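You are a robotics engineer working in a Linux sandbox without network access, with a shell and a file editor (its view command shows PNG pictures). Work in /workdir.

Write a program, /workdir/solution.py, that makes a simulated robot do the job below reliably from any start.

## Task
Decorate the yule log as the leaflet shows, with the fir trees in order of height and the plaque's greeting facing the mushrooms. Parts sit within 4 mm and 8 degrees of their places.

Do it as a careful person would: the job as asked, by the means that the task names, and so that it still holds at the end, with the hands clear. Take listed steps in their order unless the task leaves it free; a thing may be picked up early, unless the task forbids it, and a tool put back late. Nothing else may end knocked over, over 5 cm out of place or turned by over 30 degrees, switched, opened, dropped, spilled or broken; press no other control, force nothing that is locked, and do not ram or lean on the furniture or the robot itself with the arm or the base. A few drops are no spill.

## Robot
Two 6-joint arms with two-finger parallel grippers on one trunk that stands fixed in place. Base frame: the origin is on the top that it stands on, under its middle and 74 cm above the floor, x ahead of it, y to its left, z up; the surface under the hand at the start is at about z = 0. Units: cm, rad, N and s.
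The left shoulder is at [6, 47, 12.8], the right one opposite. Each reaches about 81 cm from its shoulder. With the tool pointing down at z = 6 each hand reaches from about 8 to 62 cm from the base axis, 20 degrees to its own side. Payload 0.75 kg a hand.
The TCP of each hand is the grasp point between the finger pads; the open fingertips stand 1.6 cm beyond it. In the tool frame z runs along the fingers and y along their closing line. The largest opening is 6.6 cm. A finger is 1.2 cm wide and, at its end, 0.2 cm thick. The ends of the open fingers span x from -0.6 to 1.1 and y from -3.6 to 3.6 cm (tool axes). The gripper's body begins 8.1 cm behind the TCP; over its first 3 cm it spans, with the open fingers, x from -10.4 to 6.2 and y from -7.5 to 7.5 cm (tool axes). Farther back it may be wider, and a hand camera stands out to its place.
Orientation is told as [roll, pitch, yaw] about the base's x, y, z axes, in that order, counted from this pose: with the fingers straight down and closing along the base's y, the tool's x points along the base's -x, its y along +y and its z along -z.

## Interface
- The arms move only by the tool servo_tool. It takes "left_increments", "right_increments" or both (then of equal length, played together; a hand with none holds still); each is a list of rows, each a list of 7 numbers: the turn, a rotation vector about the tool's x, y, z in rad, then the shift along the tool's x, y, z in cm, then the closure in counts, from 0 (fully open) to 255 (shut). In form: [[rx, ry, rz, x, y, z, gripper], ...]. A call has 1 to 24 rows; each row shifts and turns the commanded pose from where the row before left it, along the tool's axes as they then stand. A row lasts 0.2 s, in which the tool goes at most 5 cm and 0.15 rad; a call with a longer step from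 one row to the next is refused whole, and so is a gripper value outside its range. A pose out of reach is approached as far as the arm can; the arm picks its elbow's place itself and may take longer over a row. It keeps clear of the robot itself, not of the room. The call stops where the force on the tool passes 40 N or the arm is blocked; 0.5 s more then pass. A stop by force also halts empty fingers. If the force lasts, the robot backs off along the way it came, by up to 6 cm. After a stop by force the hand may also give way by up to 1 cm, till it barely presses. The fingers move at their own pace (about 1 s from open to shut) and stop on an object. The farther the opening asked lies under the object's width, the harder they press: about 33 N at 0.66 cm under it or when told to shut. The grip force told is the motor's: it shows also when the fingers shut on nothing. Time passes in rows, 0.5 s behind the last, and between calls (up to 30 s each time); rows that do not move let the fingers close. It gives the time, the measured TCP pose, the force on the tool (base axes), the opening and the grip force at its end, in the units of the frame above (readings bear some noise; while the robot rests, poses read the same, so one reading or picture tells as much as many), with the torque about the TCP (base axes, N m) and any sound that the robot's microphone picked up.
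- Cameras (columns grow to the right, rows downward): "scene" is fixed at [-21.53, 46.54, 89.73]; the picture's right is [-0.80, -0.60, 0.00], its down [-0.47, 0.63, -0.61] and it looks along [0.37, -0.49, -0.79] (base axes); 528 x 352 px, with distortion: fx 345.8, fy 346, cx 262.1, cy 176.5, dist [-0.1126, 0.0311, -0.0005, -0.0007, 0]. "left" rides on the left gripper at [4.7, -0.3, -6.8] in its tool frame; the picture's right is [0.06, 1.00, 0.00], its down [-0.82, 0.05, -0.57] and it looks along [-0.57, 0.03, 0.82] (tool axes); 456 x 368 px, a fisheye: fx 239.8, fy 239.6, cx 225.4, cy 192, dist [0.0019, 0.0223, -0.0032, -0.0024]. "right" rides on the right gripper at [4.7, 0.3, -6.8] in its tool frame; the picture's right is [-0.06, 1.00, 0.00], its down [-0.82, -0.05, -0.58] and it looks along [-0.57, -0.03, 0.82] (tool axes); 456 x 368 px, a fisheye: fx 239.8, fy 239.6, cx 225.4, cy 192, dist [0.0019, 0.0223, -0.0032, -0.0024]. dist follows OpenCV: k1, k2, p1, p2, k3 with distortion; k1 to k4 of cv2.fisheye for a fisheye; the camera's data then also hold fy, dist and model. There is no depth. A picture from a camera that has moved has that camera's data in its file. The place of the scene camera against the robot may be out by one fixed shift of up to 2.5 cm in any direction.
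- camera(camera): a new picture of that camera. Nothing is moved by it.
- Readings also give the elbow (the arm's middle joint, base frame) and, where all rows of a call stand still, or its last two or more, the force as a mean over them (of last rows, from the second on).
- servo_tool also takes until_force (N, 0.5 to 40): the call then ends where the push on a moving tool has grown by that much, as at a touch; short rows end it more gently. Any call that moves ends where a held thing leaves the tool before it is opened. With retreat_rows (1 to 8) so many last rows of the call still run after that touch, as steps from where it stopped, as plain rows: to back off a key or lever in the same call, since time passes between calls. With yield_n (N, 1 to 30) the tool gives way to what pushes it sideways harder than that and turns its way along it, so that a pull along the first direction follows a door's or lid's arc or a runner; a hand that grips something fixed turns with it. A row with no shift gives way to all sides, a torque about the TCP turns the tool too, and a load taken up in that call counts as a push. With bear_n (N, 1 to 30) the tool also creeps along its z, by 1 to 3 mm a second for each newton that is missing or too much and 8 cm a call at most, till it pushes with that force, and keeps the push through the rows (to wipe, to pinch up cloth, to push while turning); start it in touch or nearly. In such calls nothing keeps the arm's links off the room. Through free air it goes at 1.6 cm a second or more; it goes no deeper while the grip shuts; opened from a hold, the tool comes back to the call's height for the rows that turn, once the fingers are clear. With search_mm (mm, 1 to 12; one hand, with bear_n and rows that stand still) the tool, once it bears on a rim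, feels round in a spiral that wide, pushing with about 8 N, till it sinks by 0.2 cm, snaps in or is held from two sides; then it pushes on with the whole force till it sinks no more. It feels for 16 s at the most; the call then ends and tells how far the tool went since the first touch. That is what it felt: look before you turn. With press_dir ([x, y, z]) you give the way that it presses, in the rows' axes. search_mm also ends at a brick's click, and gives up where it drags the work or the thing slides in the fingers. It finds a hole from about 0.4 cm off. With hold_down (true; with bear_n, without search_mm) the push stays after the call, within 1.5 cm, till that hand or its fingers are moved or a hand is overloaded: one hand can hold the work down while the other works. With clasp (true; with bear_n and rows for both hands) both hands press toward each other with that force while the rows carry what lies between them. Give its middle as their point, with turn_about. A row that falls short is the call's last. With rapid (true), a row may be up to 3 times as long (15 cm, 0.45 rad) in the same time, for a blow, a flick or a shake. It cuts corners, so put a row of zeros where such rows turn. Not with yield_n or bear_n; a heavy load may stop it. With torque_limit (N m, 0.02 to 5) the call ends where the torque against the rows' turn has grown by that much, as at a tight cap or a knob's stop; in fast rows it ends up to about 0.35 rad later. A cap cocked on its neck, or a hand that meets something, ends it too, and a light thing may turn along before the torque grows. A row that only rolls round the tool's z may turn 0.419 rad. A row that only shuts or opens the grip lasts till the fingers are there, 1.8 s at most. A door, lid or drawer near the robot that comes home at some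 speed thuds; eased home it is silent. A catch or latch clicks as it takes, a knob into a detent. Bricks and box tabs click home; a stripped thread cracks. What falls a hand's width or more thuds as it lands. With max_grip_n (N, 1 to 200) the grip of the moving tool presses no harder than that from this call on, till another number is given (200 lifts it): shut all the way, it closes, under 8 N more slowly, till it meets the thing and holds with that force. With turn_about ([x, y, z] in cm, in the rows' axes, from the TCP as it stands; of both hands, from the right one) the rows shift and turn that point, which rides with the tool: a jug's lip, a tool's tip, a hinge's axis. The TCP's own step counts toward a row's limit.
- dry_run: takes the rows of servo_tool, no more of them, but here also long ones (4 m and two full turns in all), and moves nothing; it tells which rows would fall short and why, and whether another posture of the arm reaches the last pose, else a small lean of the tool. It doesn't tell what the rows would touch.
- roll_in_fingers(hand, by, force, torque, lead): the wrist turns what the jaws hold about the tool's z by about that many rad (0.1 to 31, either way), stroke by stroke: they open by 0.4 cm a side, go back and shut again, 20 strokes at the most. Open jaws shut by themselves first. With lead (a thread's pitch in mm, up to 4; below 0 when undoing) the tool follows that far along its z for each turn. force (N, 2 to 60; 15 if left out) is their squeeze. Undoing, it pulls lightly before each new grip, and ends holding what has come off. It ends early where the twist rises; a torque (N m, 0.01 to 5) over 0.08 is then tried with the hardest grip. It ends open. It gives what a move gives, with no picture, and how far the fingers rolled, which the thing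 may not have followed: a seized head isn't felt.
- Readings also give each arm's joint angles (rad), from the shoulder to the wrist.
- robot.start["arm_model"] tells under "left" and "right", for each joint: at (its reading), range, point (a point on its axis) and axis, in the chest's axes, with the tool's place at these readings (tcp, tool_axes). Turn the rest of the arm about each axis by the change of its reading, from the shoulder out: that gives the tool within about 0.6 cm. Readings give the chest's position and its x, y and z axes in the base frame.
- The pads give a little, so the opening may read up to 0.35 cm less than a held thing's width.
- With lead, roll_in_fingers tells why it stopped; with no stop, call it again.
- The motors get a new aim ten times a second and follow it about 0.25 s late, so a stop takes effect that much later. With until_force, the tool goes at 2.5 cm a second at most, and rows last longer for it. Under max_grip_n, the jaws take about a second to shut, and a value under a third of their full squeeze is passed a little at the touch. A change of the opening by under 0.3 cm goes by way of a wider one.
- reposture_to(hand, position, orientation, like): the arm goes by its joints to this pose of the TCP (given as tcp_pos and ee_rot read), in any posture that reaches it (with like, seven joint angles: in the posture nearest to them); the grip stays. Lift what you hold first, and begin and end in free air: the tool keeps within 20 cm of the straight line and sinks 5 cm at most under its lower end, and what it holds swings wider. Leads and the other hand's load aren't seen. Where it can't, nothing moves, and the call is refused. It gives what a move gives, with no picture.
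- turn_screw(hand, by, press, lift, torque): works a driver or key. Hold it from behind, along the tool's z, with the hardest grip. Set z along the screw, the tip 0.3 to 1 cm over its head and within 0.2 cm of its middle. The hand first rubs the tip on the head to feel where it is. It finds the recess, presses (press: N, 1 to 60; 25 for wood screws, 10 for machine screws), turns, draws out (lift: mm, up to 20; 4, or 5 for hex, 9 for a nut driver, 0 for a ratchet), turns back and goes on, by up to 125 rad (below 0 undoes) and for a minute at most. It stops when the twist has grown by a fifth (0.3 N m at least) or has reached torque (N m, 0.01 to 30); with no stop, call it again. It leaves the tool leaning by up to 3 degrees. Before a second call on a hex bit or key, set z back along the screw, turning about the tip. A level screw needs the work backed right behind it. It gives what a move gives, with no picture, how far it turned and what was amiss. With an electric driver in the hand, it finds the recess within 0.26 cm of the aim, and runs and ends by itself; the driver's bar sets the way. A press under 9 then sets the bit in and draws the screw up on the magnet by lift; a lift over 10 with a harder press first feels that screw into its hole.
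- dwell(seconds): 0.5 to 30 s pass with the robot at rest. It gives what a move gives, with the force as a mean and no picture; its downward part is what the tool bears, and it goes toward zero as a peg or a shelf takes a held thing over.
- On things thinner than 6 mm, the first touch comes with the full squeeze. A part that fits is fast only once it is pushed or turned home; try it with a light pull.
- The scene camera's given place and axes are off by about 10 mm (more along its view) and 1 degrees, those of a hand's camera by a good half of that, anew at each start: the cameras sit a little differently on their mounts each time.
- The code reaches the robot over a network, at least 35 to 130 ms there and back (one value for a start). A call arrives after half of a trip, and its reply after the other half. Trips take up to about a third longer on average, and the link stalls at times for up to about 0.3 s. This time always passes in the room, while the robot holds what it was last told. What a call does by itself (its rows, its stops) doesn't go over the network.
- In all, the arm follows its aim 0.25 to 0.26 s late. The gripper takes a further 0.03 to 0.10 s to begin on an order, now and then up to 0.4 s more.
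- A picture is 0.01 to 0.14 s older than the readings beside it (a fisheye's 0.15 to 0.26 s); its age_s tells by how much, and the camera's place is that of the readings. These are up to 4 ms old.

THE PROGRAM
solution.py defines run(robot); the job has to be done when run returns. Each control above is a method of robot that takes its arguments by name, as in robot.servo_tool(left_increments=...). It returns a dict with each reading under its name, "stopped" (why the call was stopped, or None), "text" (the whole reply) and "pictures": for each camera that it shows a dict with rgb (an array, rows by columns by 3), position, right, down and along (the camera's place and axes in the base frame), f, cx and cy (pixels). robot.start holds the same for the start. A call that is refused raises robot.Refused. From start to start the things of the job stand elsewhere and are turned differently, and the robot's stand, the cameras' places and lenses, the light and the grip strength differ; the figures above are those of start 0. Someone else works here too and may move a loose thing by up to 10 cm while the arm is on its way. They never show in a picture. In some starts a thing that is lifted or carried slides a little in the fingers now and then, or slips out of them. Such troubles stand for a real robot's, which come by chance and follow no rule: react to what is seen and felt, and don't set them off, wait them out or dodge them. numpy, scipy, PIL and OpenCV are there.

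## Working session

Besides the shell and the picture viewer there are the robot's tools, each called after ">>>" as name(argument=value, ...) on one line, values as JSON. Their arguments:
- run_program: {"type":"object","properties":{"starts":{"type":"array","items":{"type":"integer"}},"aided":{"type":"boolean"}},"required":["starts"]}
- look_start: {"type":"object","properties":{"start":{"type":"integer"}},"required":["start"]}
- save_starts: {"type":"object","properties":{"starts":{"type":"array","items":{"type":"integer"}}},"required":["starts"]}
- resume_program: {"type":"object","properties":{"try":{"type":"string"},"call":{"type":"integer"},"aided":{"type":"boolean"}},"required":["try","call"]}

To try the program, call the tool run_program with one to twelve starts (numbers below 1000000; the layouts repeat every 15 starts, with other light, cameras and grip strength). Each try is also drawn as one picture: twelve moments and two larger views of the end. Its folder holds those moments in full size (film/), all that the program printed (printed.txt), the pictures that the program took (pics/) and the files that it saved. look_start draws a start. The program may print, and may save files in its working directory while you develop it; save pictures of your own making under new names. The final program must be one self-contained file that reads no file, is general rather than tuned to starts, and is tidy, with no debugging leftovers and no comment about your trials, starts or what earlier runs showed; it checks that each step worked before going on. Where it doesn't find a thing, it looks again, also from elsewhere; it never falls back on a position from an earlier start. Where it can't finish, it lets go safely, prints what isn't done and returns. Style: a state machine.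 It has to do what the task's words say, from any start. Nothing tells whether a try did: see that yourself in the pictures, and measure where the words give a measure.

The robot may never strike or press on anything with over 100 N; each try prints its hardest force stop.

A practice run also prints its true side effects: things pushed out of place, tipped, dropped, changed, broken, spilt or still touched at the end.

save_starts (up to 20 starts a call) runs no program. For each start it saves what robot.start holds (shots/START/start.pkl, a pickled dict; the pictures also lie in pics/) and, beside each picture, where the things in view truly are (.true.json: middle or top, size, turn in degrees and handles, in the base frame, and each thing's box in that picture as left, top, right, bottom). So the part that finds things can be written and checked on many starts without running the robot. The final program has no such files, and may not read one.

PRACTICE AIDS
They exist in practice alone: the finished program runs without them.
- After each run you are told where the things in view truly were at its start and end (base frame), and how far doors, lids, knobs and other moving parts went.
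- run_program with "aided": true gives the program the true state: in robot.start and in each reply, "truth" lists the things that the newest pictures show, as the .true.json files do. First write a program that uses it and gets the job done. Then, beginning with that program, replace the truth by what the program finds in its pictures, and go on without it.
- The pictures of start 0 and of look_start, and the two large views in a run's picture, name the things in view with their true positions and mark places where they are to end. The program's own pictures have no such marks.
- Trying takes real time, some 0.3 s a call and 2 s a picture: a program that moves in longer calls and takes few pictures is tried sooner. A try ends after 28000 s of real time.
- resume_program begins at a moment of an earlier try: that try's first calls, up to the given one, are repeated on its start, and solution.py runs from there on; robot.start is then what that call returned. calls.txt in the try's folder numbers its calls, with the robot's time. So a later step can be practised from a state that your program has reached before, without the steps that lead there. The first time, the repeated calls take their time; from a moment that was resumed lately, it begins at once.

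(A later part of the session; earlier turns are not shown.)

```bash
cd /workdir; cat src/35_finding.py; cat dev/trace.py dev/skip.py dev/p2.py dev/p2h.py dev/ed.py
```

```text
# ---------------------------------------------------------------- finding things

TABLE_AREA = np.array([[-7.0, -56.0], [44.0, 56.0]])


def on_table(points):
    return np.all((points[..., :2] > TABLE_AREA[0]) & (points[..., :2] < TABLE_AREA[1]), axis=-1)


def upright(T, height=0.0):
    return flat_pose(T[0, 3], T[1, 3], yaw_of(T), height)


def search_log(picture, others=()):
    """The log's pose from one picture, with nothing known of its place."""
    gold = [points for points in blobs(picture, "gold", BOARD_TOP) if len(points) > 250 and on_table(points).all()]
    if not gold:
        return None
    guess = Thing(LOG, flat_pose(*np.median(np.vstack(gold[:2]), axis=0)[:2] + (3, 0)))
    guess.pose, _ = slid([picture], guess, 12, 0.8, np.radians(np.arange(-24, 25, 4)), others)
    return refit_log(picture, guess.pose, 1.5, others)


def refit_log(picture, near, reach, others=()):
    """The log's fit with all six freedoms, as seen by a camera that may be some degrees out."""
    guess = Thing(LOG, near)
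    guess.pose, _ = slid([picture], guess, reach, 0.3, np.radians(np.arange(-8, 9, 2)), others)
    fit = Fit(picture, guess, (2, 2, 1.5, 0.06, 0.06, 0.06), (10, 8, 6, 4, 3, 2, 2), others)
    return fit if fit.holds(80, 0.6) else None


def calibrate(sightings):
    """Finds the arms' joint offsets and sags, and the log's pose, from (picture, fit) pairs of the log."""
    chains = list({picture.eye.name: picture.eye.chain for picture, _ in sightings}.values())
    unexplained = np.diag(np.square([0.07, 0.07, 0.07, 0.003, 0.003, 0.003]))
    views = []
    for picture, fit in sightings:
        doubt = np.linalg.inv(fit.information + np.eye(6)) + unexplained
        views.append((picture, fit.from_camera, np.linalg.cholesky(np.linalg.inv(doubt)).T))
    spread = np.tile([0.035] * 6 + [0.015] * 3, len(chains))

    def misses(v):
        out = [v[3:] / spread]
        for picture, seen, weight in views:
            k = 3 + 9 * chains.index(picture.eye.chain)
            tool = picture.eye.chain.true_pose(picture.q, v[k:k + 9])
            out.append(weight @ to_twist(inverse(tool @ picture.eye.mount @ seen) @ flat_pose(*v[:3])))
        return np.concatenate(out)

    first = sightings[0][1].pose
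    best = least_squares(misses, np.r_[first[0, 3], first[1, 3], yaw_of(first), 0 * spread], loss="soft_l1", f_scale=2.0)
    for k, chain in enumerate(chains):
        chain.calibration = best.x[3 + 9 * k:12 + 9 * k]
    return flat_pose(*best.x[:3])


def sight_log(pictures):
    """(picture, fit) pairs for those pictures of one camera that show the log; each one improves the calibration."""
    first = next(((picture, fit) for picture in pictures if (fit := search_log(picture))), None)
    sightings = [first] if first else []
    for picture in pictures:
        if sightings and picture is not first[0]:
            near = calibrate(sightings)
            picture.refresh()
            if fit := refit_log(picture, near, 3.0):
                sightings.append((picture, fit))
    return sightings


ON_TABLE = (0.6, 0.6, 0.12, 0.004, 0.004, 0.05)
IN_PLACE, OUT_OF_PLACE = (0.1, 0.1, 0.08, 0.015, 0.015, 0.015), (0.4, 0.4, 0.5, 0.12, 0.12, 0.08)


def refit(picture, thing, others, reach=0.0, spread=ON_TABLE, turns=(0.0,)):
    """The fit of a thing that rests about where it is thought to be."""
    near = slid([picture], thing, reach, 0.25, turns, others)[0] if reach else thing.pose
    return Fit(picture, Thing(thing.shape, near), spread, (6, 4, 3, 2), others)


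def find_leaflet(pictures, log):
    """The leaflet stands behind the log; its foot and sides are searched for there."""
    guess = Thing(LEAFLET, log.pose @ pose((14, 0, 0)))
    for reach, step, turns in ((14, 1.0, np.arange(-12, 13, 3)), (4, 0.5, (-2, 0, 2)), (0.8, 0.2, (-1, 0, 1))):
        guess.pose, score = slid(pictures, guess, reach, step, np.radians(turns), [log])
    return guess if score > 0.12 else None


def free_of(point, things, margin=0.0):
    return bool(on_table(point)) and all(thing.distance(point) > margin for thing in things)


def find_holder(pictures, shape, others):
    """The rack or the block, by its colour and outline; it may be turned end for end."""
    best = None
    for picture in pictures:
        for points in blobs(picture, shape.colour, shape.height)[:6]:
            points = points[on_table(points)][::3]
            for other in others:
                points = points[other.distance(points) > 0.5]
            if len(points) < 150:
                continue
            centre, sides, angle = cv2.minAreaRect(points[:, :2].astype(np.float32))
            if not (12 < max(sides) < 25 and 4.5 < min(sides) < 14):
                continue
            guess = Thing(shape, flat_pose(*centre, np.radians(angle + 90 * (sides[0] > sides[1]))))
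            guess.pose, _ = slid([picture], guess, 2.4, 0.4, np.radians([-8, -4, 0, 4, 8]), others)
            fit = refit(picture, guess, others)
            if fit.holds(40, 0.45) and (best is None or fit.matched * fit.share > best.matched * best.share):
                best = fit
    return None if best is None else Thing(shape, upright(best.pose))


def find_in_holder(pictures, holder, shapes, pitch, floor, others):
    """Which of the shapes stands in which of a holder's three places, and just where."""
    places = [holder.pose @ pose((0, k * pitch, floor)) for k in (-1, 0, 1)]
    near = sorted(pictures, key=lambda p: -p.sees(np.array([T[:3, 3] for T in places]), others).sum()
                  + np.linalg.norm(p.pose[:3, 3] - holder.middle) / 100)[:3]

    def arranged(order):
        return [Thing(shape, T) for shape, T in zip(order, places) if shape]

    def suits(things):
        return sum(slid([p], thing, 0.4, 0.2, others=[holder, *others, *(t for t in things if t is not thing)])[1]
                   for thing in things for p in near)

    things = max(map(arranged, set(itertools.permutations([*shapes, None, None, None][:3]))), key=suits)
    found = []
    for thing in things:
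        rest = [holder, *others, *(t for t in things if t is not thing)]
        fit = max((refit(p, thing, rest, spread=(0.4, 0.25, 0.1, 0.004, 0.004, 0.02)) for p in near),
                  key=lambda f: f.matched * f.share)
        if fit.holds(10, 0.5):
            found.append(Thing(thing.shape, upright(fit.pose, floor)))
    return found


def find_standing(pictures, shape, others):
    """All things of a round shape that stand on the table."""
    fits = []
    for picture in pictures:
        for points in blobs(picture, shape.colour, shape.height / 2):
            middle = np.median(points, axis=0)
            size = np.percentile(np.linalg.norm(points - middle, axis=1), 90)
            if not (0.5 * shape.radius < size < 2.2 * shape.radius and free_of(middle, others, 0.5)
                    and np.linalg.norm(middle - picture.pose[:3, 3]) < 50 and picture.sees(middle[None], others)[0]):
                continue
            fit = refit(picture, Thing(shape, flat_pose(*middle[:2])), others, reach=0.75)
            if fit.holds(10, 0.7):
                fits.append(fit)
    found = []
    for fit in sorted(fits, key=lambda f: -f.matched * f.share):
        if all(np.linalg.norm(fit.pose[:2, 3] - thing.pose[:2, 3]) > 1.8 * shape.radius for thing in found):
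            found.append(Thing(shape, upright(fit.pose)))
    return found


def lettering(picture, plaque, side, others):
    """The area of one face of the plaque in the picture, and how much dark writing shows on it."""
    fit = refit(picture, plaque, others, 1.25)
    plaque = Thing(PLAQUE, fit.pose)
    face = apply(plaque.pose, [(x, side * 0.26, z) for x in np.linspace(-2.2, 2.2, 40) for z in np.linspace(1.7, 3.5, 16)])
    if not (fit.holds() and picture.sees(face[::13], [plaque, *others]).all()):
        return 0.0, 0.0
    pixels = picture.project(face)
    light = sample(picture.rgb[..., 1], pixels[None])[0].reshape(40, 16)
    return cv2.contourArea(cv2.convexHull(pixels.astype(np.float32))), float(np.std(light / np.median(light, axis=0)))


def greeting_side(pictures, plaque, others):
    """Towards which of its own y directions the plaque's greeting faces (-1 or 1), or None if that doesn't show."""
    writing = {}
    for side in (-1, 1):
        area, contrast = max((lettering(picture, plaque, side, others) for picture in pictures
                              if side * apply(inverse(plaque.pose), picture.pose[:3, 3])[1] > 1), default=(0, 0))
        if area > 300:
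            writing[side] = contrast
    if len(writing) == 1:
        writing[-next(iter(writing))] = 0.065
    if not writing or max(writing.values()) < 1.3 * min(writing.values()):
        return None
    return max(writing, key=writing.get)


# ---- dev tracing
import pickle, traceback, time
DEV = dict(pics=[], log=[], job=None, moves=[], time=0, state='', truth={})
def _say(*a):
    s = ' '.join(str(x) for x in a); DEV['log'].append(s)
np.set_printoptions(precision=2, suppress=True, linewidth=200)
class _Spy:
    def __init__(self, robot): self.r = robot; self.last = None
    def __getattr__(self, k): return getattr(self.r, k)
    def camera(self, **k): self.last = self.r.camera(**k); return self.last
    def servo_tool(self, **k):
        r = self.r.servo_tool(**k); DEV['time'] = r['time']
        odd = [l for l in r['text'].split('\n') if any(w in l.lower() for w in ('sound', 'heard', 'thud', 'click', 'short', 'left the'))]
        if r['stopped'] or odd: _say('  !!', [l[:330] for l in odd[:1]] or r['stopped'])
        return r
_look0 = Hand.look
def _look(self):
    p = _look0(self); r = self.robot.last; d = r["pictures"][self.name]; j = DEV['job']
    p.number = len(DEV['pics'])
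    DEV['pics'].append(dict(data=d, hand=self.name, q=self.q.copy(), aim=self.aim.copy(), gap=self.gap, truth=r.get('truth'), state=DEV['state'], seat=j.seat.name if j.seat else None,
                            things=[(_shape_name(t.shape), t.pose.copy()) for t in j.things()], load=self.load and (_shape_name(self.load.shape), self.load.pose.copy()),
                            other=(j.other(self).q.copy(), j.other(self).gap), fits=[]))
    msg = f'  pic {p.number} {self.name} tcp {self.pose[:3,3]} gap {self.gap}'
    if r.get('truth') and j.part is not None:
        c = self.carried().middle if self.load else j.part.middle
        t = min(r['truth'], key=lambda x: np.linalg.norm(np.array(x['centre']) - c))
        lg = [x for x in r['truth'] if x['name'] == 'yule log']
        if lg: DEV['truth']['log'] = flat_pose(*lg[0]['centre'][:2], np.radians(lg[0]['yaw'] + 90))
        msg += f" believed {c} truth {t['name'].split()[-1]} {t['centre']} yaw {t['yaw']} tilt {t['tilt']}"
        if DEV['state'] not in ('fetch', 'views', 'hand_over', 'survey') and 'log' in DEV['truth']: msg += f" onlog {apply(inverse(DEV['truth']['log']), t['centre'])}"
    if DEV['state'] != 'survey': _say(msg)
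    return p
Hand.look = _look
def _shape_name(s):
    for k, v in globals().items():
        if v is s: return k
    return f'TREES[{TREES.index(s)}]'
_fit = Fit.__init__
def _fit2(self, picture, thing, *a, **k):
    _fit(self, picture, thing, *a, **k)
    if hasattr(picture, 'number') and DEV['state'] not in ('survey',) and thing.shape.kind != 'finger edges':
        DEV['pics'][picture.number]['fits'].append((_shape_name(thing.shape), self.pose.copy()))
        _say(f'    fit {thing.shape.kind} {self.matched}/{self.expected} mm {10*self.twist[:3]} deg {np.degrees(self.twist[3:])}')
Fit.__init__ = _fit2
_follow = Arm.follow
def _follow2(self, path, *a, **k):
    before = self.pose; q0 = self.q.copy(); st = self.friction.state.copy()
    try: _follow(self, path, *a, **k)
    finally:
        g = self.chain.true_pose(path[-1]); n = self.pose
        DEV['moves'].append((self.name, q0, np.array(path), self.q.copy(), st, k.get('free', a[0] if a else True), bool(self.load), DEV['state']))
        if DEV['state'] != 'survey': _say(f'  move {self.name} {len(path)} by {g[:3,3]-before[:3,3]} miss mm {10*(n[:3,3]-g[:3,3])} deg {np.degrees(np.linalg.norm(to_twist(inverse(g)@n)[3:])):.1f}')
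Arm.follow = _follow2
_aim = Job.aim_at_seat
def _aim2(self, hand):
    _aim(self, hand); c = hand.carried(); T = self.seat.local @ inverse(self.moves[0].target) @ c.pose
    _say(f"    => onlog {apply(T, [0, 0, c.shape.height / 2])} lean {np.degrees(lean_of(T)):.1f}")
Job.aim_at_seat = _aim2
_lett = lettering
def lettering(*a):
    r = _lett(*a); _say('    lettering', a[2], r); return r
def run(robot):
    job = DEV['job'] = Job(_Spy(robot)); state = job.survey; t0 = time.process_time()
    try:
        while state:
            DEV['state'] = state.__name__; _say('==', state.__name__, job.seat.name if job.seat else '', f'cpu {time.process_time()-t0:.0f} t', DEV['time'])
            try: state = state()
            except (Trouble, robot.Refused) as e:
                _say('## TROUBLE', state.__name__, job.seat.name if job.seat else '', e); print(state.__name__, job.seat.name if job.seat else '', str(e)[-45:])
                state = None if state == job.finish else job.recover
    except Exception:
        _say(traceback.format_exc()); print(traceback.format_exc()[-200:])
    open('trace.txt', 'w').write('\n'.join(DEV['log']) + '\n')
    pickle.dump(dict(start=robot.start, pics=DEV['pics'], moves=DEV['moves'], cal={h.name: (h.eye.mount, h.eye.gain, h.chain.calibration) for h in job.hands}), open('log.pkl', 'wb'))
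def _skip(self):
    _say('## SKIP', self.seat.name); print('skip', self.seat.name)
    self.seat.part = Thing(self.seat.shape, flat_pose(0, 0, 0, -50)); self.troubles = 0; self.shunned = []
    return self.choose
def search(self):
    pictures = self.look_at(np.r_[self.last_seen[:2], 2.0], (0, 120, 240), 10, 16)
    r = self.hands[0].robot.camera(camera='scene'); _say('  truth', [(x['name'].split()[-1], x['centre'], x['yaw'], x['tilt']) for x in r['truth'] if self.seat.shape.kind in x['name']])
    if pictures: self.take_stock(pictures, [self.seat.shape])
    if self.lacking(self.seat.shape) <= 0 and self.troubles < 3: return self.choose
    self.loose += [Thing(self.seat.shape, flat_pose(0, 0, 0, -50))] * 0
    return _skip(self)
Job.search = search
def inspect(self, old=Job.inspect):
    self.seats = [s for s in self.seats if s.part.pose[2, 3] > -1]
    return old(self)
Job.inspect = inspect
from lib import *
def hd(T):return round(np.degrees(np.arctan2(T[0,1],-T[1,1]))+180)%360
def tl(T):
    h=np.radians(hd(T));return round(np.degrees(np.arctan2(T[:2,2]@[np.cos(h),np.sin(h)],-T[2,2])))
class R:pass
for s in map(int,sys.argv[1:]):
    st,T=layout(s);r=R();r.start=st;j=Job(r);t0=time.time()
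    j.log=[t for t in T if t.shape is LOG][0];j.leaflet=[t for t in T if t.shape is LEAFLET][0];j.holders=[t for t in T if t.shape in HOLDERS];j.loose=[t for t in T if t.shape in KINDS]
    for h in j.hands:h.q=h.chain.posture(h.viewpoint(*REST));h.follow=(lambda h:lambda p:setattr(h,'q',p[-1]) or L.append(len(p)))(h)
    print('== start',s,len(T));out=[]
    for step in j.steps:
        for _ in step:
            seats=[x for x in step if not x.part];parts=[p for p in j.loose if p.shape is seats[0].shape];L=[]
            if not parts: continue
            seat,part,moves=j.plan(parts,seats)
            if moves is None: print('  NO PLAN',seat.name,part.pose[:2,3]);seat.part=part;part.pose=j.log.pose@seat.local;j.loose.remove(part);continue
            k=KINDS[part.shape];msg=''
            try:
                for n,m in enumerate(moves):
                    h=m.hand;h.gap=k.open_gap
                    if n==0:
                        j.rest(j.other(h));j.travel(h,shifted(m.source@m.grip,LOOK_HEIGHT*UP));j.loose.remove(part);h.q=h.chain.posture(shifted(m.source@m.grip,(k.depth+1.2)*UP))
                    else:
                        j.travel(h,m.source@m.grip@pose((0,0,-LOOK_HEIGHT)));h.q=h.chain.posture(m.source@m.grip);g=j.other(h);g.load=None;g.q=g.chain.posture(g.pose@pose((0,0,-LOOK_HEIGHT)))
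                    h.load=Thing(part.shape,inverse(m.grip));h.gap=k.width
                    if n: j.rest(g)
                    j.travel(h,shifted(m.target,seat.aside+(k.depth+HOVER)*UP if m is moves[-1] else 0)@m.grip)
            except Trouble as e: msg=str(e)
            if part in j.loose:j.loose.remove(part)
            h.load=None;h.gap=k.loose_gap;h.q=h.chain.posture(shifted(m.target@m.grip,LOOK_HEIGHT*UP));seat.part=part;part.pose=m.target
            if h.q is None: msg+=' cannot rise';h.q=h.chain.posture(shifted(m.target@m.grip,2*UP))
            if len(sys.argv)<4 or msg or len(moves)>1 or moves[0].cost>3:print(' ',seat.name,' | '.join(f'{m.hand.name} c{m.cost:.1f} t{tl(m.source@m.grip)} h{hd(m.source@m.grip)}->{hd(m.target@m.grip)}' for m in moves),moves[0].target[:2,3] if len(moves)>1 else '',L,msg)
    print(round(time.time()-t0,1))
from lib import *
def hd(T):return round(np.degrees(np.arctan2(T[0,1],-T[1,1]))+180)%360
def tl(T):
    h=np.radians(hd(T));return round(np.degrees(np.arctan2(T[:2,2]@[np.cos(h),np.sin(h)],-T[2,2])))
def sub(f,a,b):
    f='/workdir/'+f;s=open(f).read();assert s.count(a)==1,(f,a,s.count(a));open(f,'w').write(s.replace(a,b))
def cut(f,a,b,new):
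    "replace from a up to (not including) b"
    f='/workdir/'+f;s=open(f).read();assert s.count(a)==1,(f,a,s.count(a));i=s.index(a);j=len(s) if b is None else s.index(b,i+1);open(f,'w').write(s[:i]+new+s[j:])
```

```bash
cd /workdir; cat dev/lib.py; cat dev/show.py; cat dev/s5.py; ls runs | tail -20; ls dev
```

```text
import pickle,warnings,sys,time;sys.path.insert(0,'/workdir/dev')
from sol import *
import sol
from geo import grid
np.set_printoptions(precision=2,suppress=True,linewidth=170)
def overlay(p,things,box=None,s=1,others=(),reach=3,hidden=True,text='',gamma=.75):
    if box is None: box=(0,0,456,368)
    if len(box)==3:
        c=p.project(np.array(box[0]));box=(int(np.clip(c[0]-box[1],0,456-2*box[1])),int(np.clip(c[1]-box[2],0,368-2*box[2])),box[1],box[2]);box=(box[0],box[1],box[0]+2*box[2],box[1]+2*box[3])
    im=np.clip(255*(np.clip(p.raw*p.eye.gain/255,0,1))**gamma,0,255).astype(np.uint8)
    im=cv2.resize(np.ascontiguousarray(im[box[1]:box[3],box[0]:box[2],::-1]),None,fx=s,fy=s,interpolation=cv2.INTER_CUBIC)
    for t in things:
        e=Edges(p,t,[o for o in list(things)+list(others) if o is not t],hidden=hidden);d,f=e.measure(reach)
        for u,dd,ff in zip(e.pixels,d,f):
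            cv2.circle(im,tuple(np.round(((u-box[:2]+.5)*s-.5)*16).astype(int).tolist()),int(16*(.6 if s<2 else 1.1)),(255,255,0) if ff and abs(dd)<1.3 else (0,140,255) if ff else (255,0,255),-1,cv2.LINE_AA,4)
    cv2.putText(im,text,(2,11),0,.4,(0,255,255))
    return im
def survey(s,run='007'):
    st,L=pickle.load(open(f'/workdir/runs/{run}_start{s}/log.pkl','rb'))
    eyes={c:Eye(c,Chain(st,c)) for c in('left','right')};P={c:[] for c in eyes};truth={}
    for t,c,r,l in L:
        p=Picture(r['pictures'][c],eyes[c],l['q'],l['gap']);p.tag=t;p.truth=r['truth'];P[c].append(p)
        for x in r['truth']: truth[(x['name'],tuple(x['centre']))]=x
    return eyes,P,list(truth.values())
from scipy.spatial import cKDTree
def allpts(shape,eye,sp):
    P=[s.outline(eye,sp)[0] for s in shape.solids if s.colour]
    if shape.marks:P.append(shape.marks[0].astype(float))
    return np.vstack(P)
def bundle(build,G,keys,views,reaches=(3,3,2,2,2),prior=.5):
    """views: dicts p,pose(prior),spread,others; x=twist"""
    for v in views: v.setdefault('x',np.zeros(6))
    for h in reaches:
        sh=build(G);alt=[build({**G,k:G[k]+2e-3}) for k in keys];nk=len(keys);A=np.eye(nk)/prior**2;b=np.zeros(nk);rs=[]
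        for v in views:
            p=v['p'];mv=lambda x:v['pose']@from_twist(x);T=mv(v['x']);e=Edges(p,Thing(sh,T),v.get('others',()),spacing=3.);d,f=e.measure(h)
            if f.sum()<8: v['K']=None;continue
            X,n,r=e.points[f].astype(float),e.normals[f],-d[f];eye=apply(inverse(T),p.pose[:3,3]);u=e.pixels[f];J=[]
            for a in alt:
                Y=allpts(a,eye,3/p.focal[0]);dd,i=cKDTree(Y).query(X);J.append(np.where(dd<.03,((p.project(apply(T,Y[i]))-u)*n).sum(1)/2e-3,0))
            J=np.array(J).T;K=np.array([((p.project(apply(mv(v['x']+1e-5*a),X))-u)*n).sum(1)/1e-5 for a in np.eye(6)]).T
            w=1/(1+(r/max(h/4,.5))**2);S=1/np.square(v['spread']);H=np.linalg.inv(K.T@(K*w[:,None])+np.diag(S));B=J.T@(K*w[:,None]);g=-K.T@(w*r)-S*v['x']
            A+=J.T@(J*w[:,None])-B@H@B.T;b+=-J.T@(w*r)-B@H@g;v['K']=(H,B,g);rs.append(r)
        x=np.linalg.solve(A,b)
        for k,dx in zip(keys,x):G[k]+=dx
        for v in views:
            if v['K']: H,B,g=v['K'];v['x']=v['x']+H@(g-B.T@x)
    sd=np.sqrt(np.diag(np.linalg.inv(A)))
    print('med',round(np.median(abs(np.concatenate(rs))),3),' '.join(f'{k}={G[k]:.3f}({s:.3f})' for k,s in zip(keys,sd)))
def calibrated(s):
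    eyes,P,tr=survey(s);C=pickle.load(open('/workdir/dev/cal.pkl','rb'))[s]
    for c,e in eyes.items():
        e.mount,e.gain,e.chain.calibration=C[c]
        for p in P[c]:p.refresh()
    return eyes,P,tr,C['log']
def true_things(tr):
    out=[]
    for x in tr:
        n=x['name'];c=x['centre'];y=np.radians(x['yaw']);z=x['foot_top_z'][0]
        sh={'chocolate end plate':PLATE,'greeting plaque':PLAQUE,'tall fir tree':TREES[0],'medium fir tree':TREES[1],'small fir tree':TREES[2],'mushroom stem':STEM,'mushroom cap':CAP,'yule log':LOG,'tree block':BLOCK,'chocolate rack':RACK,'yule log leaflet':LEAFLET}[n]
        T=flat_pose(c[0],c[1],y+(0 if sh is PLAQUE else np.pi/2),z)
        if sh is LEAFLET:T=T@pose((-6.8,0,0))
        out.append(Thing(sh,T))
    return out
def oldrun(run,s):
    eyes,P,tr,lg=calibrated(s);out=[]
    for d in pickle.load(open(f'/workdir/runs/{run}/log.pkl','rb')):
        c=d[1]
        if c=='scene' or len(d)<4 or not d[3]:continue
        e=eyes[c];r=d[3];read=pose(r[c+"_tcp_pos"],Rotation.from_euler("xyz",r[c+"_ee_rot"]).as_rotvec())
        q=e.chain.solve(read@TOOL_DOWN,np.array(r[c+"_joint angles"])[JOINTS]);p=Picture(d[2]['pictures'][c],e,q,r[c+'_finger_gap']);p.tag=d[0];out.append(p)
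    return out,true_things(tr)
def wire(im,p,t,box=(0,0),s=1,col=(0,255,0)):
    eye=apply(inverse(t.pose),p.pose[:3,3])
    for so in t.shape.solids:
        for u in p.project(apply(t.pose,so.outline(eye,3/240/s)[0])):
            if abs(u).max()<600: cv2.circle(im,tuple(np.round((u-box[:2]+.5)*s-.5).astype(int).tolist()),0 if s<2 else 1,col,-1)
    return im
import json,glob
def layout(s):
    st=pickle.load(open(f'/workdir/shots/{s}/start.pkl','rb'));seen={}
    for f in glob.glob(f'/workdir/shots/{s}/pics/*.true.json'):
        d=json.load(open(f))
        for x in (d if isinstance(d,list) else d.get('things',d)): seen[(x['name'],tuple(x['centre']))]=x
    return st,true_things(seen.values())
def trace(run):
    D=pickle.load(open(glob.glob(f'/workdir/runs/{run}*/log.pkl')[0],'rb'));st=D['start'];eyes={c:Eye(c,Chain(st,c)) for c in('left','right')};out=[]
    for c,e in eyes.items(): e.mount,e.gain,e.chain.calibration=D['cal'][c]
    for d in D['pics']:
        p=Picture(d['data'],eyes[d['hand']],d['q'],d['gap']);p.d=d;p.things=[Thing(eval(n),T) for n,T in d['things']];p.fits=[Thing(eval(n),T) for n,T in d['fits']]
        p.load=d['load'] and Thing(eval(d['load'][0]),p.tool@d['load'][1]);out.append(p)
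    return out
def sheet(ims,cols,name='a'):
    h=max(i.shape[0] for i in ims);w=max(i.shape[1] for i in ims);M=np.zeros((-(-len(ims)//cols)*h,cols*w,3),np.uint8)
    for k,i in enumerate(ims):M[k//cols*h:k//cols*h+i.shape[0],k%cols*w:k%cols*w+i.shape[1]]=i
    cv2.imwrite(f'/workdir/view/{name}.png',M)
def boxwire(im,p,T,solid,box,s,col=(0,255,0)):
    c=apply(T,solid.corners)
    for a,b in solid.ends:
        u=(p.project(np.linspace(c[a],c[b],12))-box[:2]+.5)*s-.5
        cv2.polylines(im,[np.round(u*16).astype(np.int32)],False,col,1,cv2.LINE_AA,4)
    return im
def plot(series,size=230,step=5,title=''):
    im=np.full((size,size,3),255,np.uint8);X=np.concatenate([s[0] for s in series]);Y=np.concatenate([s[1] for s in series]);lo=np.array([X.min(),Y.min()]);sp=np.array([np.ptp(X),np.ptp(Y)])+1e-9
    f=lambda x,y:(int(8+(x-lo[0])/sp[0]*(size-16)),int(size-8-(y-lo[1])/sp[1]*(size-16)))
    for g in np.arange(-200,200,step):
        c=(120,)*3 if g==0 else (225,)*3;cv2.line(im,(f(g,0)[0],0),(f(g,0)[0],size),c);cv2.line(im,(0,f(0,g)[1]),(size,f(0,g)[1]),c)
    for x,y,col,line in series:
        P=[f(a,b) for a,b in zip(x,y)]
        for u in P:cv2.circle(im,u,2,col,-1)
        if line:cv2.polylines(im,[np.array(P)],False,col,1,cv2.LINE_AA)
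    cv2.putText(im,title,(3,12),0,.4,(0,0,0));cv2.rectangle(im,(0,0),(size-1,size-1),(0,0,0));return im
def topview(things,extra=(),s=8,axes=(1,0),size=(110,56)):
    "map seen from above: y to the left, x up"
    im=np.full((size[1]*s,size[0]*s,3),255,np.uint8)
    def px(P):
        return np.round(np.c_[size[0]/2-P[:,1],48-P[:,0]]*s).astype(np.int32)
    for t,col in [(t,(0,0,0)) for t in things]+[(t,(0,0,255)) for t in extra]:
        for so in t.shape.bulk: cv2.polylines(im,[cv2.convexHull(px(apply(t.pose,so.corners)))],True,col,1,cv2.LINE_AA)
    return im
# show.py run cols scale x0,y0,x1,y1|full  n n n ... (negative n: no overlay)
from lib import *
P=trace(sys.argv[1]);box=None if sys.argv[4]=='full' else tuple(map(int,sys.argv[4].split(',')));s=float(sys.argv[3])
sheet([overlay(P[abs(n)],P[n].fits if n>=0 else [],box,s,text=f"{abs(n)} {P[abs(n)].d['state']}") for n in map(int,sys.argv[5:])],int(sys.argv[2]))
from lib import *
from p2h import hd,tl
st,rows=pickle.load(open('self2.pkl','rb'));c=Chain(st,'right');ims=[]
H=PALM.skin(.7);F=FINGERS[1].skin(.4)
def pts(gap):
    f=F+(0,gap/2,0);return np.vstack([f,f*(1,-1,1),H])
o=np.array([6.02,-47,0]);R=[r for r in rows if r[0]=='base' and r[2][0]<2.35 and abs(r[2][5])<2.9]
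D=pickle.load(open('/workdir/runs/016_start40/log.pkl','rb'))
R+=[('x',5.6,np.array([1.76,-0.39,2.72,0.,0.74,-0.05]),0),('x',5.6,np.array([1.66,-0.15,2.46,0.28,1.39,-2.82]),0)]
L=[pts(g) for _,g,q,w in R];PP=[apply(c.read_pose(q),l)-o for (_,g,q,w),l in zip(R,L)]
K=[(np.linalg.norm(P[:,:2],axis=1)<17) for P in PP];ang=np.radians(np.arange(0,360,45));N=np.c_[np.cos(ang),np.sin(ang)]
def dist(v,P):
    side=(P[:,:2]@N.T-np.array([v[0],v[1],v[2],v[3],v[3],v[3],v[2],v[1]])).max(1);top=P[:,2]-v[4]
    return np.max([side,top,(side+top+v[5])*.707],axis=0)
def up(P): return np.maximum(np.linalg.norm(P[:,:2],axis=1)-7,P[:,2]-17).min()
ok=np.array([up(P)>0 for P in PP]);print(len(R),ok.sum())
f=lambda v:np.array([dist(v,P[k]).min() if k.any() else 5 for P,k in zip(PP,K)])
b=least_squares(f,[10.5,10.8,10,10.8,8.5,1],loss='cauchy',f_scale=.3);r=f(b.x);print(b.x,np.percentile(r[ok],[1,5,25,50,75,90,95,99]),r[-2:])
for i in np.flatnonzero((r>.8)&ok): w=dist(b.x,PP[i]).argmin();print(round(r[i],1),R[i][1],L[i][w],PP[i][w],R[i][2])
014_start22
014_start7
015_start0
015_start22
016_start30
016_start31
016_start32
016_start33
016_start34
016_start35
016_start37
016_start38
016_start40
016_start41
016_start42
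016_start43
017_start0
017_start1
018_start0
018_start1
F.pkl
G_013_start5.pkl
G_014_start22.pkl
O.pkl
V.pkl
V2.pkl
all.pkl
an1.py
an2.py
an3.py
b1.py
b2.py
b3.py
b4.py
b5.py
ba.py
ba2.py
base0.py
cal.pkl
col.pkl
ed.py
exp4.py
exp5.py
exp6.py
exp7.py
exp8.py
exp9.py
f1.py
f2.py
f3.py
f4.py
fing.py
g1.py
geo.py
kin.py
lib.py
p1.py
p2.py
p2h.py
p3.py
p4.py
p5.py
p6.py
p7.py
reg.py
s1.py
s2.py
s3.py
s4.py
s5.py
self.pkl
self2.pkl
show.py
skip.py
sol.py
t1.py
t10.py
t11.py
t12.py
t2.py
t20.py
t21.py
t22.py
t23.py
t3.py
t4.py
t5.py
t6.py
t7.py
t8.py
t9.py
trace.py
views.py
wire.py
```

View /workdir/start0/pics/000_scene.png

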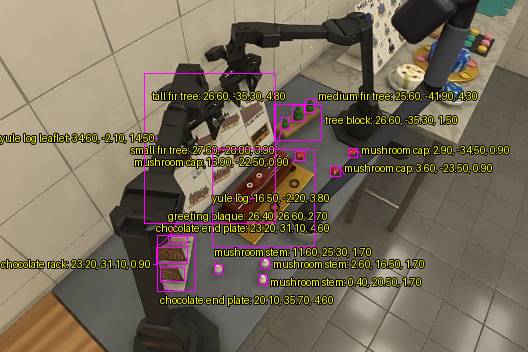

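```bash
cd /workdir; cat dev/exp9.py; cat dev/s4.py; head -c 1500 runs/018_start0/printed.txt; grep -n -B12 -A12 "TROUBLE" runs/016_start41/trace.txt | cut -c1-400 | sed -n 1,80p
```

```text
import pickle,re,time
def run(robot):
    R=Hand(robot,'right');L=Hand(robot,'left');out=[];rng=np.random.default_rng(int(abs(robot.start['right_tcp_pos'][0])*1000))
    for h in (L,R):
        h.go(shifted(h.pose,(-7,0,4)));g=h.viewpoint(*REST);h.follow(h.line(g,h.chain.posture(g)))
    g=tool_pose((20,-20,20),60,0);R.follow(R.line(g,R.chain.posture(g)));t0=time.time();c=R.chain
    def first(Ts,qa):
        P=[c.read_pose(R.aim+(qa-R.aim)*k/5) for k in range(6)]+Ts
        rows=[[*map(float,s[3:]),*map(float,s[:3]),R.closure] for s in (to_twist(inverse(a)@b) for a,b in zip(P,P[1:]))]
        t=robot.dry_run(right_increments=rows)['text'];m=re.match(r"right hand would fall short: rows? (\d+).*would meet",t)
        return int(m[1])-6 if m else None
    for gap in (6.6,4.3,2.8):
      R.set_gap(gap);R.follow([R.q])
      for n in range(220):
        while True:
            head,tilt=rng.uniform(0,360),rng.uniform(-25,55)
            if rng.random()<.7:
                a=rng.uniform(-.3,2.5);way=np.array([np.cos(a),np.sin(a),0]);A=np.array([6,-47,rng.uniform(1.2,9 if n%3 else 18)])+way*27;kind='base'
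            else:
                a=rng.uniform(-2,2);way=np.array([np.cos(a),np.sin(a),0]);A=way*20+UP*rng.uniform(1.2,12);kind='mast'
            TA=tool_pose(A,head,tilt);qa=c.posture(TA)
            if qa is not None: break
        k=first([shifted(TA,-way*1.1*(i+1)) for i in range(18)],qa)
        if k is None or k<0: continue
        k2=first([shifted(TA,-way*(1.1*k+0.1*i)) for i in range(13)],qa)
        if k2 is None or k2<0: continue
        out.append((kind,gap,TA,way,qa,1.1*k+.1*k2-.05))
    print(len(out),time.time()-t0)
    pickle.dump((robot.start,out),open('log.pkl','wb'))
from lib import *
from p2h import hd,tl
st,rows=pickle.load(open('self2.pkl','rb'));c=Chain(st,'right');ims=[]
parts={n:Shape('x',[s]).skin(.6) for n,s in zip(('bar','body','wrist','d405','stalk'),PALM.solids)};F=FINGERS[1].skin(.4)
def pts(gap,names): 
    f=F+(0,gap/2,0);return np.vstack([f,f*(1,-1,1)]+[parts[n] for n in names])
o=np.array([6.02,-47]);R=[r for r in rows if r[0]=='base']
for names in (('bar','body','wrist'),('bar','body','wrist','d405','stalk')):
    PP=[apply(c.read_pose(q),pts(gap,names)) for _,gap,q,w in R];L=[pts(gap,names) for _,gap,q,w in R]
    RZ=[np.c_[np.linalg.norm(P[:,:2]-o,axis=1),P[:,2]] for P in PP];keep=[(z[:,0]<15)&(z[:,1]<14) for z in RZ]
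    def dist(v,z):
        d=z-v[:2];return np.linalg.norm(np.maximum(d,0),axis=1)+np.minimum(d.max(1),0)-v[2]
    f=lambda v:np.array([dist(v,z[k]).min() if k.any() else 5 for z,k in zip(RZ,keep)])
    b=least_squares(f,[8,5,2.5],loss='cauchy',f_scale=.3);r=f(b.x);print(names[-1],b.x,np.percentile(r,[1,5,25,50,75,90,95,99]))
    if len(names)==3: r0=r;W=np.array([dist(b.x,z).argmin() for z in RZ]);C=np.array([P[w] for P,w in zip(PP,W)]);Lc=np.array([l[w] for l,w in zip(L,W)])
Q=np.array([x[2] for x in R]);az=np.degrees(np.arctan2(*(C[:,:2]-o).T[::-1]))
ims=[plot([(az/20,np.clip(r0,-2,3),(0,0,200),0)],330,1,'res vs contact az/20'),plot([(Lc[:,2]/2,np.clip(r0,-2,3),(0,0,200),0)],330,1,'res vs tool z/2'),plot([(Q[r0<1,2]*10,Q[r0<1,4]*10,(200,200,200),0),(Q[r0>1,2]*10,Q[r0>1,4]*10,(0,0,200),0)],330,2,'q2,q4 x10')]
for (k,g,q,w),r in zip(R,r0):
    if r>1.2 and q[2]<2.6: T,_,j=c.frames(q);print(g,round(r,1),T[:3,3],hd(T),tl(T),q)
M=[r for r in rows if r[0]=='mast'];S=[]
for _,gap,q,w in M:
    T,_,j=c.frames(q);P=apply(T,pts(gap,('bar','body','wrist')));S.append((Thing(MAST).distance(P).min(),Thing(MAST).distance(apply(T,pts(gap,('d405','stalk')))).min(),Thing(MAST).distance(np.linspace(j[2],j[4],30)).min(),Thing(MAST).distance(apply(T,pts(gap,()))).min()))
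S=np.array(S);print(np.percentile(S[:,0],[5,25,50,75,90,95,99,100]),S[S[:,0]>1.0][:12]);sheet(ims,4)
595 361.55988669395447
461-== verify right stem cpu 64 t 707.4
462-  pic 77 right tcp [ 11.87 -10.86   8.05] gap 3.08 believed [ 11.63 -10.99   2.44] truth stem [11.5, -10.7, 2.5] yaw 8.0 tilt 0 onlog [-5.  -8.4  2.5]
463-    fit log 241/272 mm [ 0.1  -0.26  1.5 ] deg [-0.3  -0.01 -0.01]
464-    fit stem 28/29 mm [0.06 0.14 0.18] deg [-0.05  0.02  0.  ]
465-    fit stem 28/29 mm [-0.55  0.06  0.79] deg [-0.17  0.08  0.24]
466-== choose right stem cpu 65 t 707.4
467-== fetch right cap cpu 71 t 707.4
468-  move right 22 by [-11.36 -23.3   -1.6 ] miss mm [-1.78  2.47 -0.54] deg 1.0
469-  pic 78 right tcp [  0.3  -34.06   6.47] gap 5.57 believed [  0.41 -34.55   0.9 ] truth cap [0.1, -34.2, 0.9] yaw 65.0 tilt 0
470-    fit cap 52/52 mm [-1.52  0.74  1.08] deg [-0.    0.   -0.02]
471-  !! ["right hand out of reach, approached as far as the arm can: row 2 (row 2: the arm would meet the robot's body; short by 1.3 cm and 0.017 rad)"]
472-  move right 2 by [ 0.07 -0.22 -2.91] miss mm [-0.6   4.01 27.21] deg 1.2
473:## TROUBLE fetch right cap the right arm was stopped: out of reach
474-== recover right cap cpu 72 t 727.1
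475-  move left 1 by [0. 0. 0.] miss mm [-0.89 -1.8   0.32] deg 0.8
476-  move right 1 by [0. 0. 0.] miss mm [-0.07 -1.24 -0.5 ] deg 0.2
477-  !! stopped in row 4 (right hand): the arm was blocked (arm near the robot's body); the commanded pose is now the measured one
478-  move right 5 by [-0.   0.   4.5] miss mm [ -0.04  -1.35 -40.43] deg 0.4
479:## TROUBLE recover right cap the right arm was stopped: stopped in row 4 (right hand): the arm was blocked (arm near the robot's body); the commanded pose is now the measured one
480-== recover right cap cpu 72 t 733.7
481-  move left 1 by [0. 0. 0.] miss mm [-1.3  -0.91 -0.19] deg 0.7
482-  move right 1 by [0. 0. 0.] miss mm [ 0.   -0.41 -0.89] deg 0.1
483-  !! stopped in row 3 (right hand): the arm was blocked (arm near the robot's body); the commanded pose is now the measured one
484-  move right 5 by [-0.   0.   4.5] miss mm [  0.11  -0.29 -44.51] deg 0.3
485:## TROUBLE recover right cap the right arm was stopped: stopped in row 3 (right hand): the arm was blocked (arm near the robot's body); the commanded pose is now the measured one
486-== recover right cap cpu 72 t 740.9
487-  move left 1 by [0. 0. 0.] miss mm [-1.2  -0.71 -0.18] deg 0.6
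488-  move right 1 by [0. 0. 0.] miss mm [ 0.  -0.1 -0.2] deg 0.0
489-  !! stopped in row 4 (right hand): the arm was blocked (arm near the robot's body); the commanded pose is now the measured one
490-  move right 5 by [-0.   0.   4.5] miss mm [  0.19   0.77 -42.  ] deg 0.4
491:## TROUBLE recover right cap the right arm was stopped: stopped in row 4 (right hand): the arm was blocked (arm near the robot's body); the commanded pose is now the measured one
492-== recover right cap cpu 72 t 747.4
493-  move left 1 by [0. 0. 0.] miss mm [-0.6  -0.7  -0.09] deg 0.6
494-  move right 1 by [0. 0. 0.] miss mm [ 0.02 -0.83 -0.8 ] deg 0.1
495-  move right 5 by [-0.   0.   4.5] miss mm [ 0.35 -2.62 -2.63] deg 1.1
496-  move right 12 by [17.65  0.54 14.98] miss mm [-0.48 -1.27 -2.03] deg 0.8
497-== choose right cap cpu 72 t 764.4
498-== search left cap cpu 72 t 764.4
499-  move right 12 by [-20.21  -0.42  -6.85] miss mm [-1.59  0.05  0.22] deg 0.7
500-  pic 79 right tcp [ -2.41 -34.56  19.05] gap 6.54
501-  move right 13 by [ 4.15 -2.29 -0.11] miss mm [-1.54  0.28  1.45] deg 0.2
502-  pic 80 right tcp [  1.4  -36.81  19.15] gap 6.54
503-  move right 13 by [ 0.34  4.57 -0.2 ] miss mm [-0.67 -0.18  0.78] deg 0.7
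--
664-  pic 97 right tcp [ 10.19 -14.7   13.62] gap 6.58 believed [ 11.64 -11.03   4.18] truth cap [11.5, -10.6, 4.3] yaw -24.0 tilt 0 onlog [-5.  -8.3  4.3]
665-  move right 11 by [0.95 5.03 0.61] miss mm [ 0.36 -0.32 -0.13] deg 0.4
666-  pic 98 right tcp [11.17 -9.83 14.25] gap 6.58 believed [ 11.64 -11.03   4.18] truth cap [11.5, -10.6, 4.3] yaw -24.0 tilt 0 onlog [-5.  -8.3  4.3]
667-    fit log 34/36 mm [-1.83 -1.05  0.71] deg [ 0.   -0.02 -0.17]
668-    fit cap 2/6 mm [ 0.08  0.73 -0.03] deg [-0.06  0.01  0.01]
669-    fit cap 6/6 mm [2.39 1.56 1.22] deg [-0.55  0.5  -0.2 ]
670-    fit log 10/18 mm [-1.58  0.42 -0.12] deg [-0.21 -0.04  0.41]
671-    fit log 10/18 mm [ 0.34  0.49 -0.2 ] deg [-0.23 -0.04  0.13]
672-    fit log 10/18 mm [-1.86  0.11 -0.09] deg [-0.21 -0.03  0.37]
673-    fit log 10/18 mm [-0.  -0.7  0.2] deg [-0.01 -0.   -0.03]
674-    fit log 12/17 mm [-1.89 -0.54 -0.07] deg [-0.   -0.03 -0.68]
675-    fit log 10/18 mm [-0.   -1.    0.29] deg [-0.01 -0.   -0.02]
676:## TROUBLE inspect right cap the right cap does not sit in its place
677-== recover right cap cpu 93 t 934.0
678-  move left 1 by [0. 0. 0.] miss mm [ 0.1  -0.2   0.31] deg 0.2
679-  move right 1 by [0. 0. 0.] miss mm [-0.39  1.41 -0.12] deg 0.1
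680-  move right 13 by [  6.87 -24.3   11.76] miss mm [ 1.33 -1.27 -0.17] deg 0.4
681-== choose right cap cpu 93 t 948.2
682-== fetch right cap cpu 95 t 948.2
683-  !! ["right hand out of reach, approached as far as the arm can: row 8 (row 8: the arm would meet the robot's body; short by 0.4 cm and 0.035 rad)"]
684-  move right 12 by [-17.71  -0.01 -19.54] miss mm [11.09 13.12 11.4 ] deg 13.7
685:## TROUBLE fetch right cap the right arm was stopped: out of reach
686-== recover right cap cpu 95 t 957.8
687-  move left 1 by [0. 0. 0.] miss mm [-0.1  0.2 -0.3] deg 0.1
688-  move right 1 by [0. 0. 0.] miss mm [-0.18 -0.91 -0.7 ] deg 0.2
689-  move right 5 by [-0.   0.   4.5] miss mm [-0.23 -2.81 -4.1 ] deg 0.9
690-  move right 11 by [16.51 -0.79 14.4 ] miss mm [-0.58 -1.82 -1.56] deg 0.9
691-== choose right cap cpu 95 t 974.0
692-== fetch right cap cpu 97 t 974.0
693-  move right 9 by [-17.93   0.18 -19.58] miss mm [-0.99  0.47 -0.24] deg 0.9
694-  pic 99 right tcp [ -0.26 -33.96   6.26] gap 5.59 believed [  0.32 -34.52   0.9 ] truth cap [0.1, -34.2, 0.9] yaw 65.0 tilt 0
695-    fit cap 45/47 mm [ 0.14 -1.44 -0.39] deg [ 0.   -0.01  0.01]
696-  move right 2 by [ 0.15  0.04 -3.04] miss mm [-2.17  0.43 -0.42] deg 0.2
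697-  move right 1 by [ 0.22 -0.04  0.04] miss mm [-1.56  0.42 -0.09] deg 0.3
--
704-  pic 101 right tcp [ -0.33 -33.87   1.8 ] gap 3.28 believed [ -0.02 -34.41   0.89] truth cap [0.0, -34.2, 0.9] yaw 64.0 tilt 0
```

```bash
cd /workdir; grep -n -B7 -A1 "TROUBLE" runs/016_start34/trace.txt | cut -c1-260 | head -70; grep -n "TROUBLE" runs/016_start3[02]/trace.txt runs/016_start42/trace.txt | cut -c1-200 | head -8
```

```text
458-  move right 2 by [-0.17 -0.07 -2.86] miss mm [2.61 1.6  2.41] deg 0.5
459-  move right 1 by [-0.26 -0.16 -0.24] miss mm [1.03 2.44 2.12] deg 0.7
460-  move right 1 by [-0.1  -0.24 -0.21] miss mm [0.27 0.04 0.55] deg 0.3
461-  pic 73 right tcp [2.48 8.31 4.09] gap 4.24 believed [2.22 8.18 1.49] truth stem [2.2, 8.0, 1.7] yaw 103.0 tilt 0
462-    fit stem 36/56 mm [2.17 0.62 0.15] deg [-0.03 -0.01  0.01]
463-  !! ["right hand out of reach, approached as far as the arm can: row 2 (row 2: the arm would meet the robot's body; short by 1.3 cm and 0.0 rad)"]
464-  move right 1 by [-0.07 -0.15 -1.63] miss mm [1.64 0.91 7.42] deg 0.4
465:## TROUBLE fetch right stem the right arm was stopped: out of reach
466-== recover right stem cpu 62 t 736.2
--
506-  move left 1 by [-0.12  0.22 -0.05] miss mm [ 1.45 -1.13  0.3 ] deg 0.3
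507-  move left 1 by [-0.15  0.11 -0.03] miss mm [ 0.74 -0.7   0.11] deg 0.2
508-  pic 79 left tcp [2.63 8.32 2.75] gap 1.92 believed [2.68 8.24 1.76] truth stem [2.2, 8.0, 1.7] yaw 103.0 tilt 0
509-    fit stem 40/48 mm [-0.24 -0.04 -0.46] deg [-0.03  0.03  0.02]
510-    fit stem 39/47 mm [-0.25 -0.04 -0.45] deg [-0.01  0.26  0.01]
511-  move left 3 by [ 0.   -0.    1.76] miss mm [ 0.25  0.89 -1.05] deg 0.4
512-== carry right stem cpu 67 t 811.0
513:## TROUBLE carry right stem the left arm finds no clear way
514-== recover right stem cpu 86 t 811.0
--
744-    fit cap 3/36 mm [ 0.98 -0.72  0.81] deg [ 0.32  0.91 -0.05]
745-    fit log 157/198 mm [0.19 2.85 0.51] deg [ 0.05 -0.11 -0.02]
746-    fit cap 0/36 mm [0. 0. 0.] deg [0. 0. 0.]
747-    fit cap 0/36 mm [0. 0. 0.] deg [0. 0. 0.]
748-    fit log 111/131 mm [-2.66 -2.48  0.4 ] deg [-0.04  0.07  0.11]
749-    fit cap 0/36 mm [0. 0. 0.] deg [0. 0. 0.]
750-    fit cap 0/36 mm [0. 0. 0.] deg [0. 0. 0.]
751:## TROUBLE verify right cap the right cap does not sit in its place
752-== recover right cap cpu 115 t 1146.1
--
810-    fit tree 2/5 mm [-1.02  0.49  0.59] deg [-2.79 -2.86 -0.01]
811-    fit log 1/14 mm [ 2.02  0.   -0.03] deg [-0.   -0.   -0.09]
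812-    fit log 0/25 mm [0. 0. 0.] deg [0. 0. 0.]
813-    fit log 0/0 mm [0. 0. 0.] deg [0. 0. 0.]
814-    fit log 2/3 mm [2.12 0.02 0.21] deg [-0.01  0.01  0.46]
815-    fit log 2/2 mm [1.87 0.02 0.19] deg [-0.01  0.01  0.41]
816-    fit log 1/1 mm [1.72 0.01 0.17] deg [-0.01  0.01  0.35]
817:## TROUBLE inspect right cap the medium fir tree does not sit in its place
818-== recover right cap cpu 124 t 1231.8
--
854-    fit log 3/20 mm [-0.8   0.29 -0.26] deg [-0.   -0.01 -0.04]
855-    fit log 0/4 mm [0. 0. 0.] deg [0. 0. 0.]
856-    fit log 0/6 mm [0. 0. 0.] deg [0. 0. 0.]
857-    fit log 0/12 mm [0. 0. 0.] deg [0. 0. 0.]
858-    fit log 0/1 mm [0. 0. 0.] deg [0. 0. 0.]
859-    fit log 0/1 mm [0. 0. 0.] deg [0. 0. 0.]
860-    fit log 2/13 mm [2.07 0.03 0.67] deg [-0.06  0.02  0.79]
861:## TROUBLE inspect medium fir tree the left end plate does not sit in its place
862-== recover medium fir tree cpu 133 t 1305.6
--
905-    fit log 0/2 mm [0. 0. 0.] deg [0. 0. 0.]
906-    fit log 6/7 mm [ 1.03 -0.01 -0.04] deg [-0.    0.   -0.43]
907-    fit log 5/6 mm [ 0.55 -0.   -0.02] deg [-0.    0.   -0.51]
908-    fit log 4/6 mm [ 0.86 -0.01 -0.03] deg [-0.    0.   -0.44]
909-    fit log 9/17 mm [-2.18 -2.11 -0.22] deg [ 0.01 -0.01  0.24]
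910-    fit log 8/15 mm [ 0.29 -0.72  0.14] deg [ 0.02  0.   -0.61]
911-    fit log 7/38 mm [-1.5   3.41 -1.37] deg [-0.07 -0.02  0.39]
912:## TROUBLE inspect left end plate the right end plate does not sit in its place
913-== recover left end plate cpu 141 t 1376.0
runs/016_start30/trace.txt:2:## TROUBLE survey  the left arm cannot reach its goal
runs/016_start30/trace.txt:759:## TROUBLE inspect middle cap the small fir tree does not sit in its place
runs/016_start30/trace.txt:805:## TROUBLE inspect small fir tree the left end plate does not sit in its place
runs/016_start30/trace.txt:854:## TROUBLE inspect left end plate the right end plate does not sit in its place
runs/016_start32/trace.txt:678:## TROUBLE inspect right cap the left cap does not sit in its place
runs/016_start32/trace.txt:723:## TROUBLE inspect left cap the left end plate does not sit in its place
runs/016_start32/trace.txt:772:## TROUBLE inspect left end plate the right end plate does not sit in its place
runs/016_start42/trace.txt:2:## TROUBLE survey  the left arm cannot reach its goal
```

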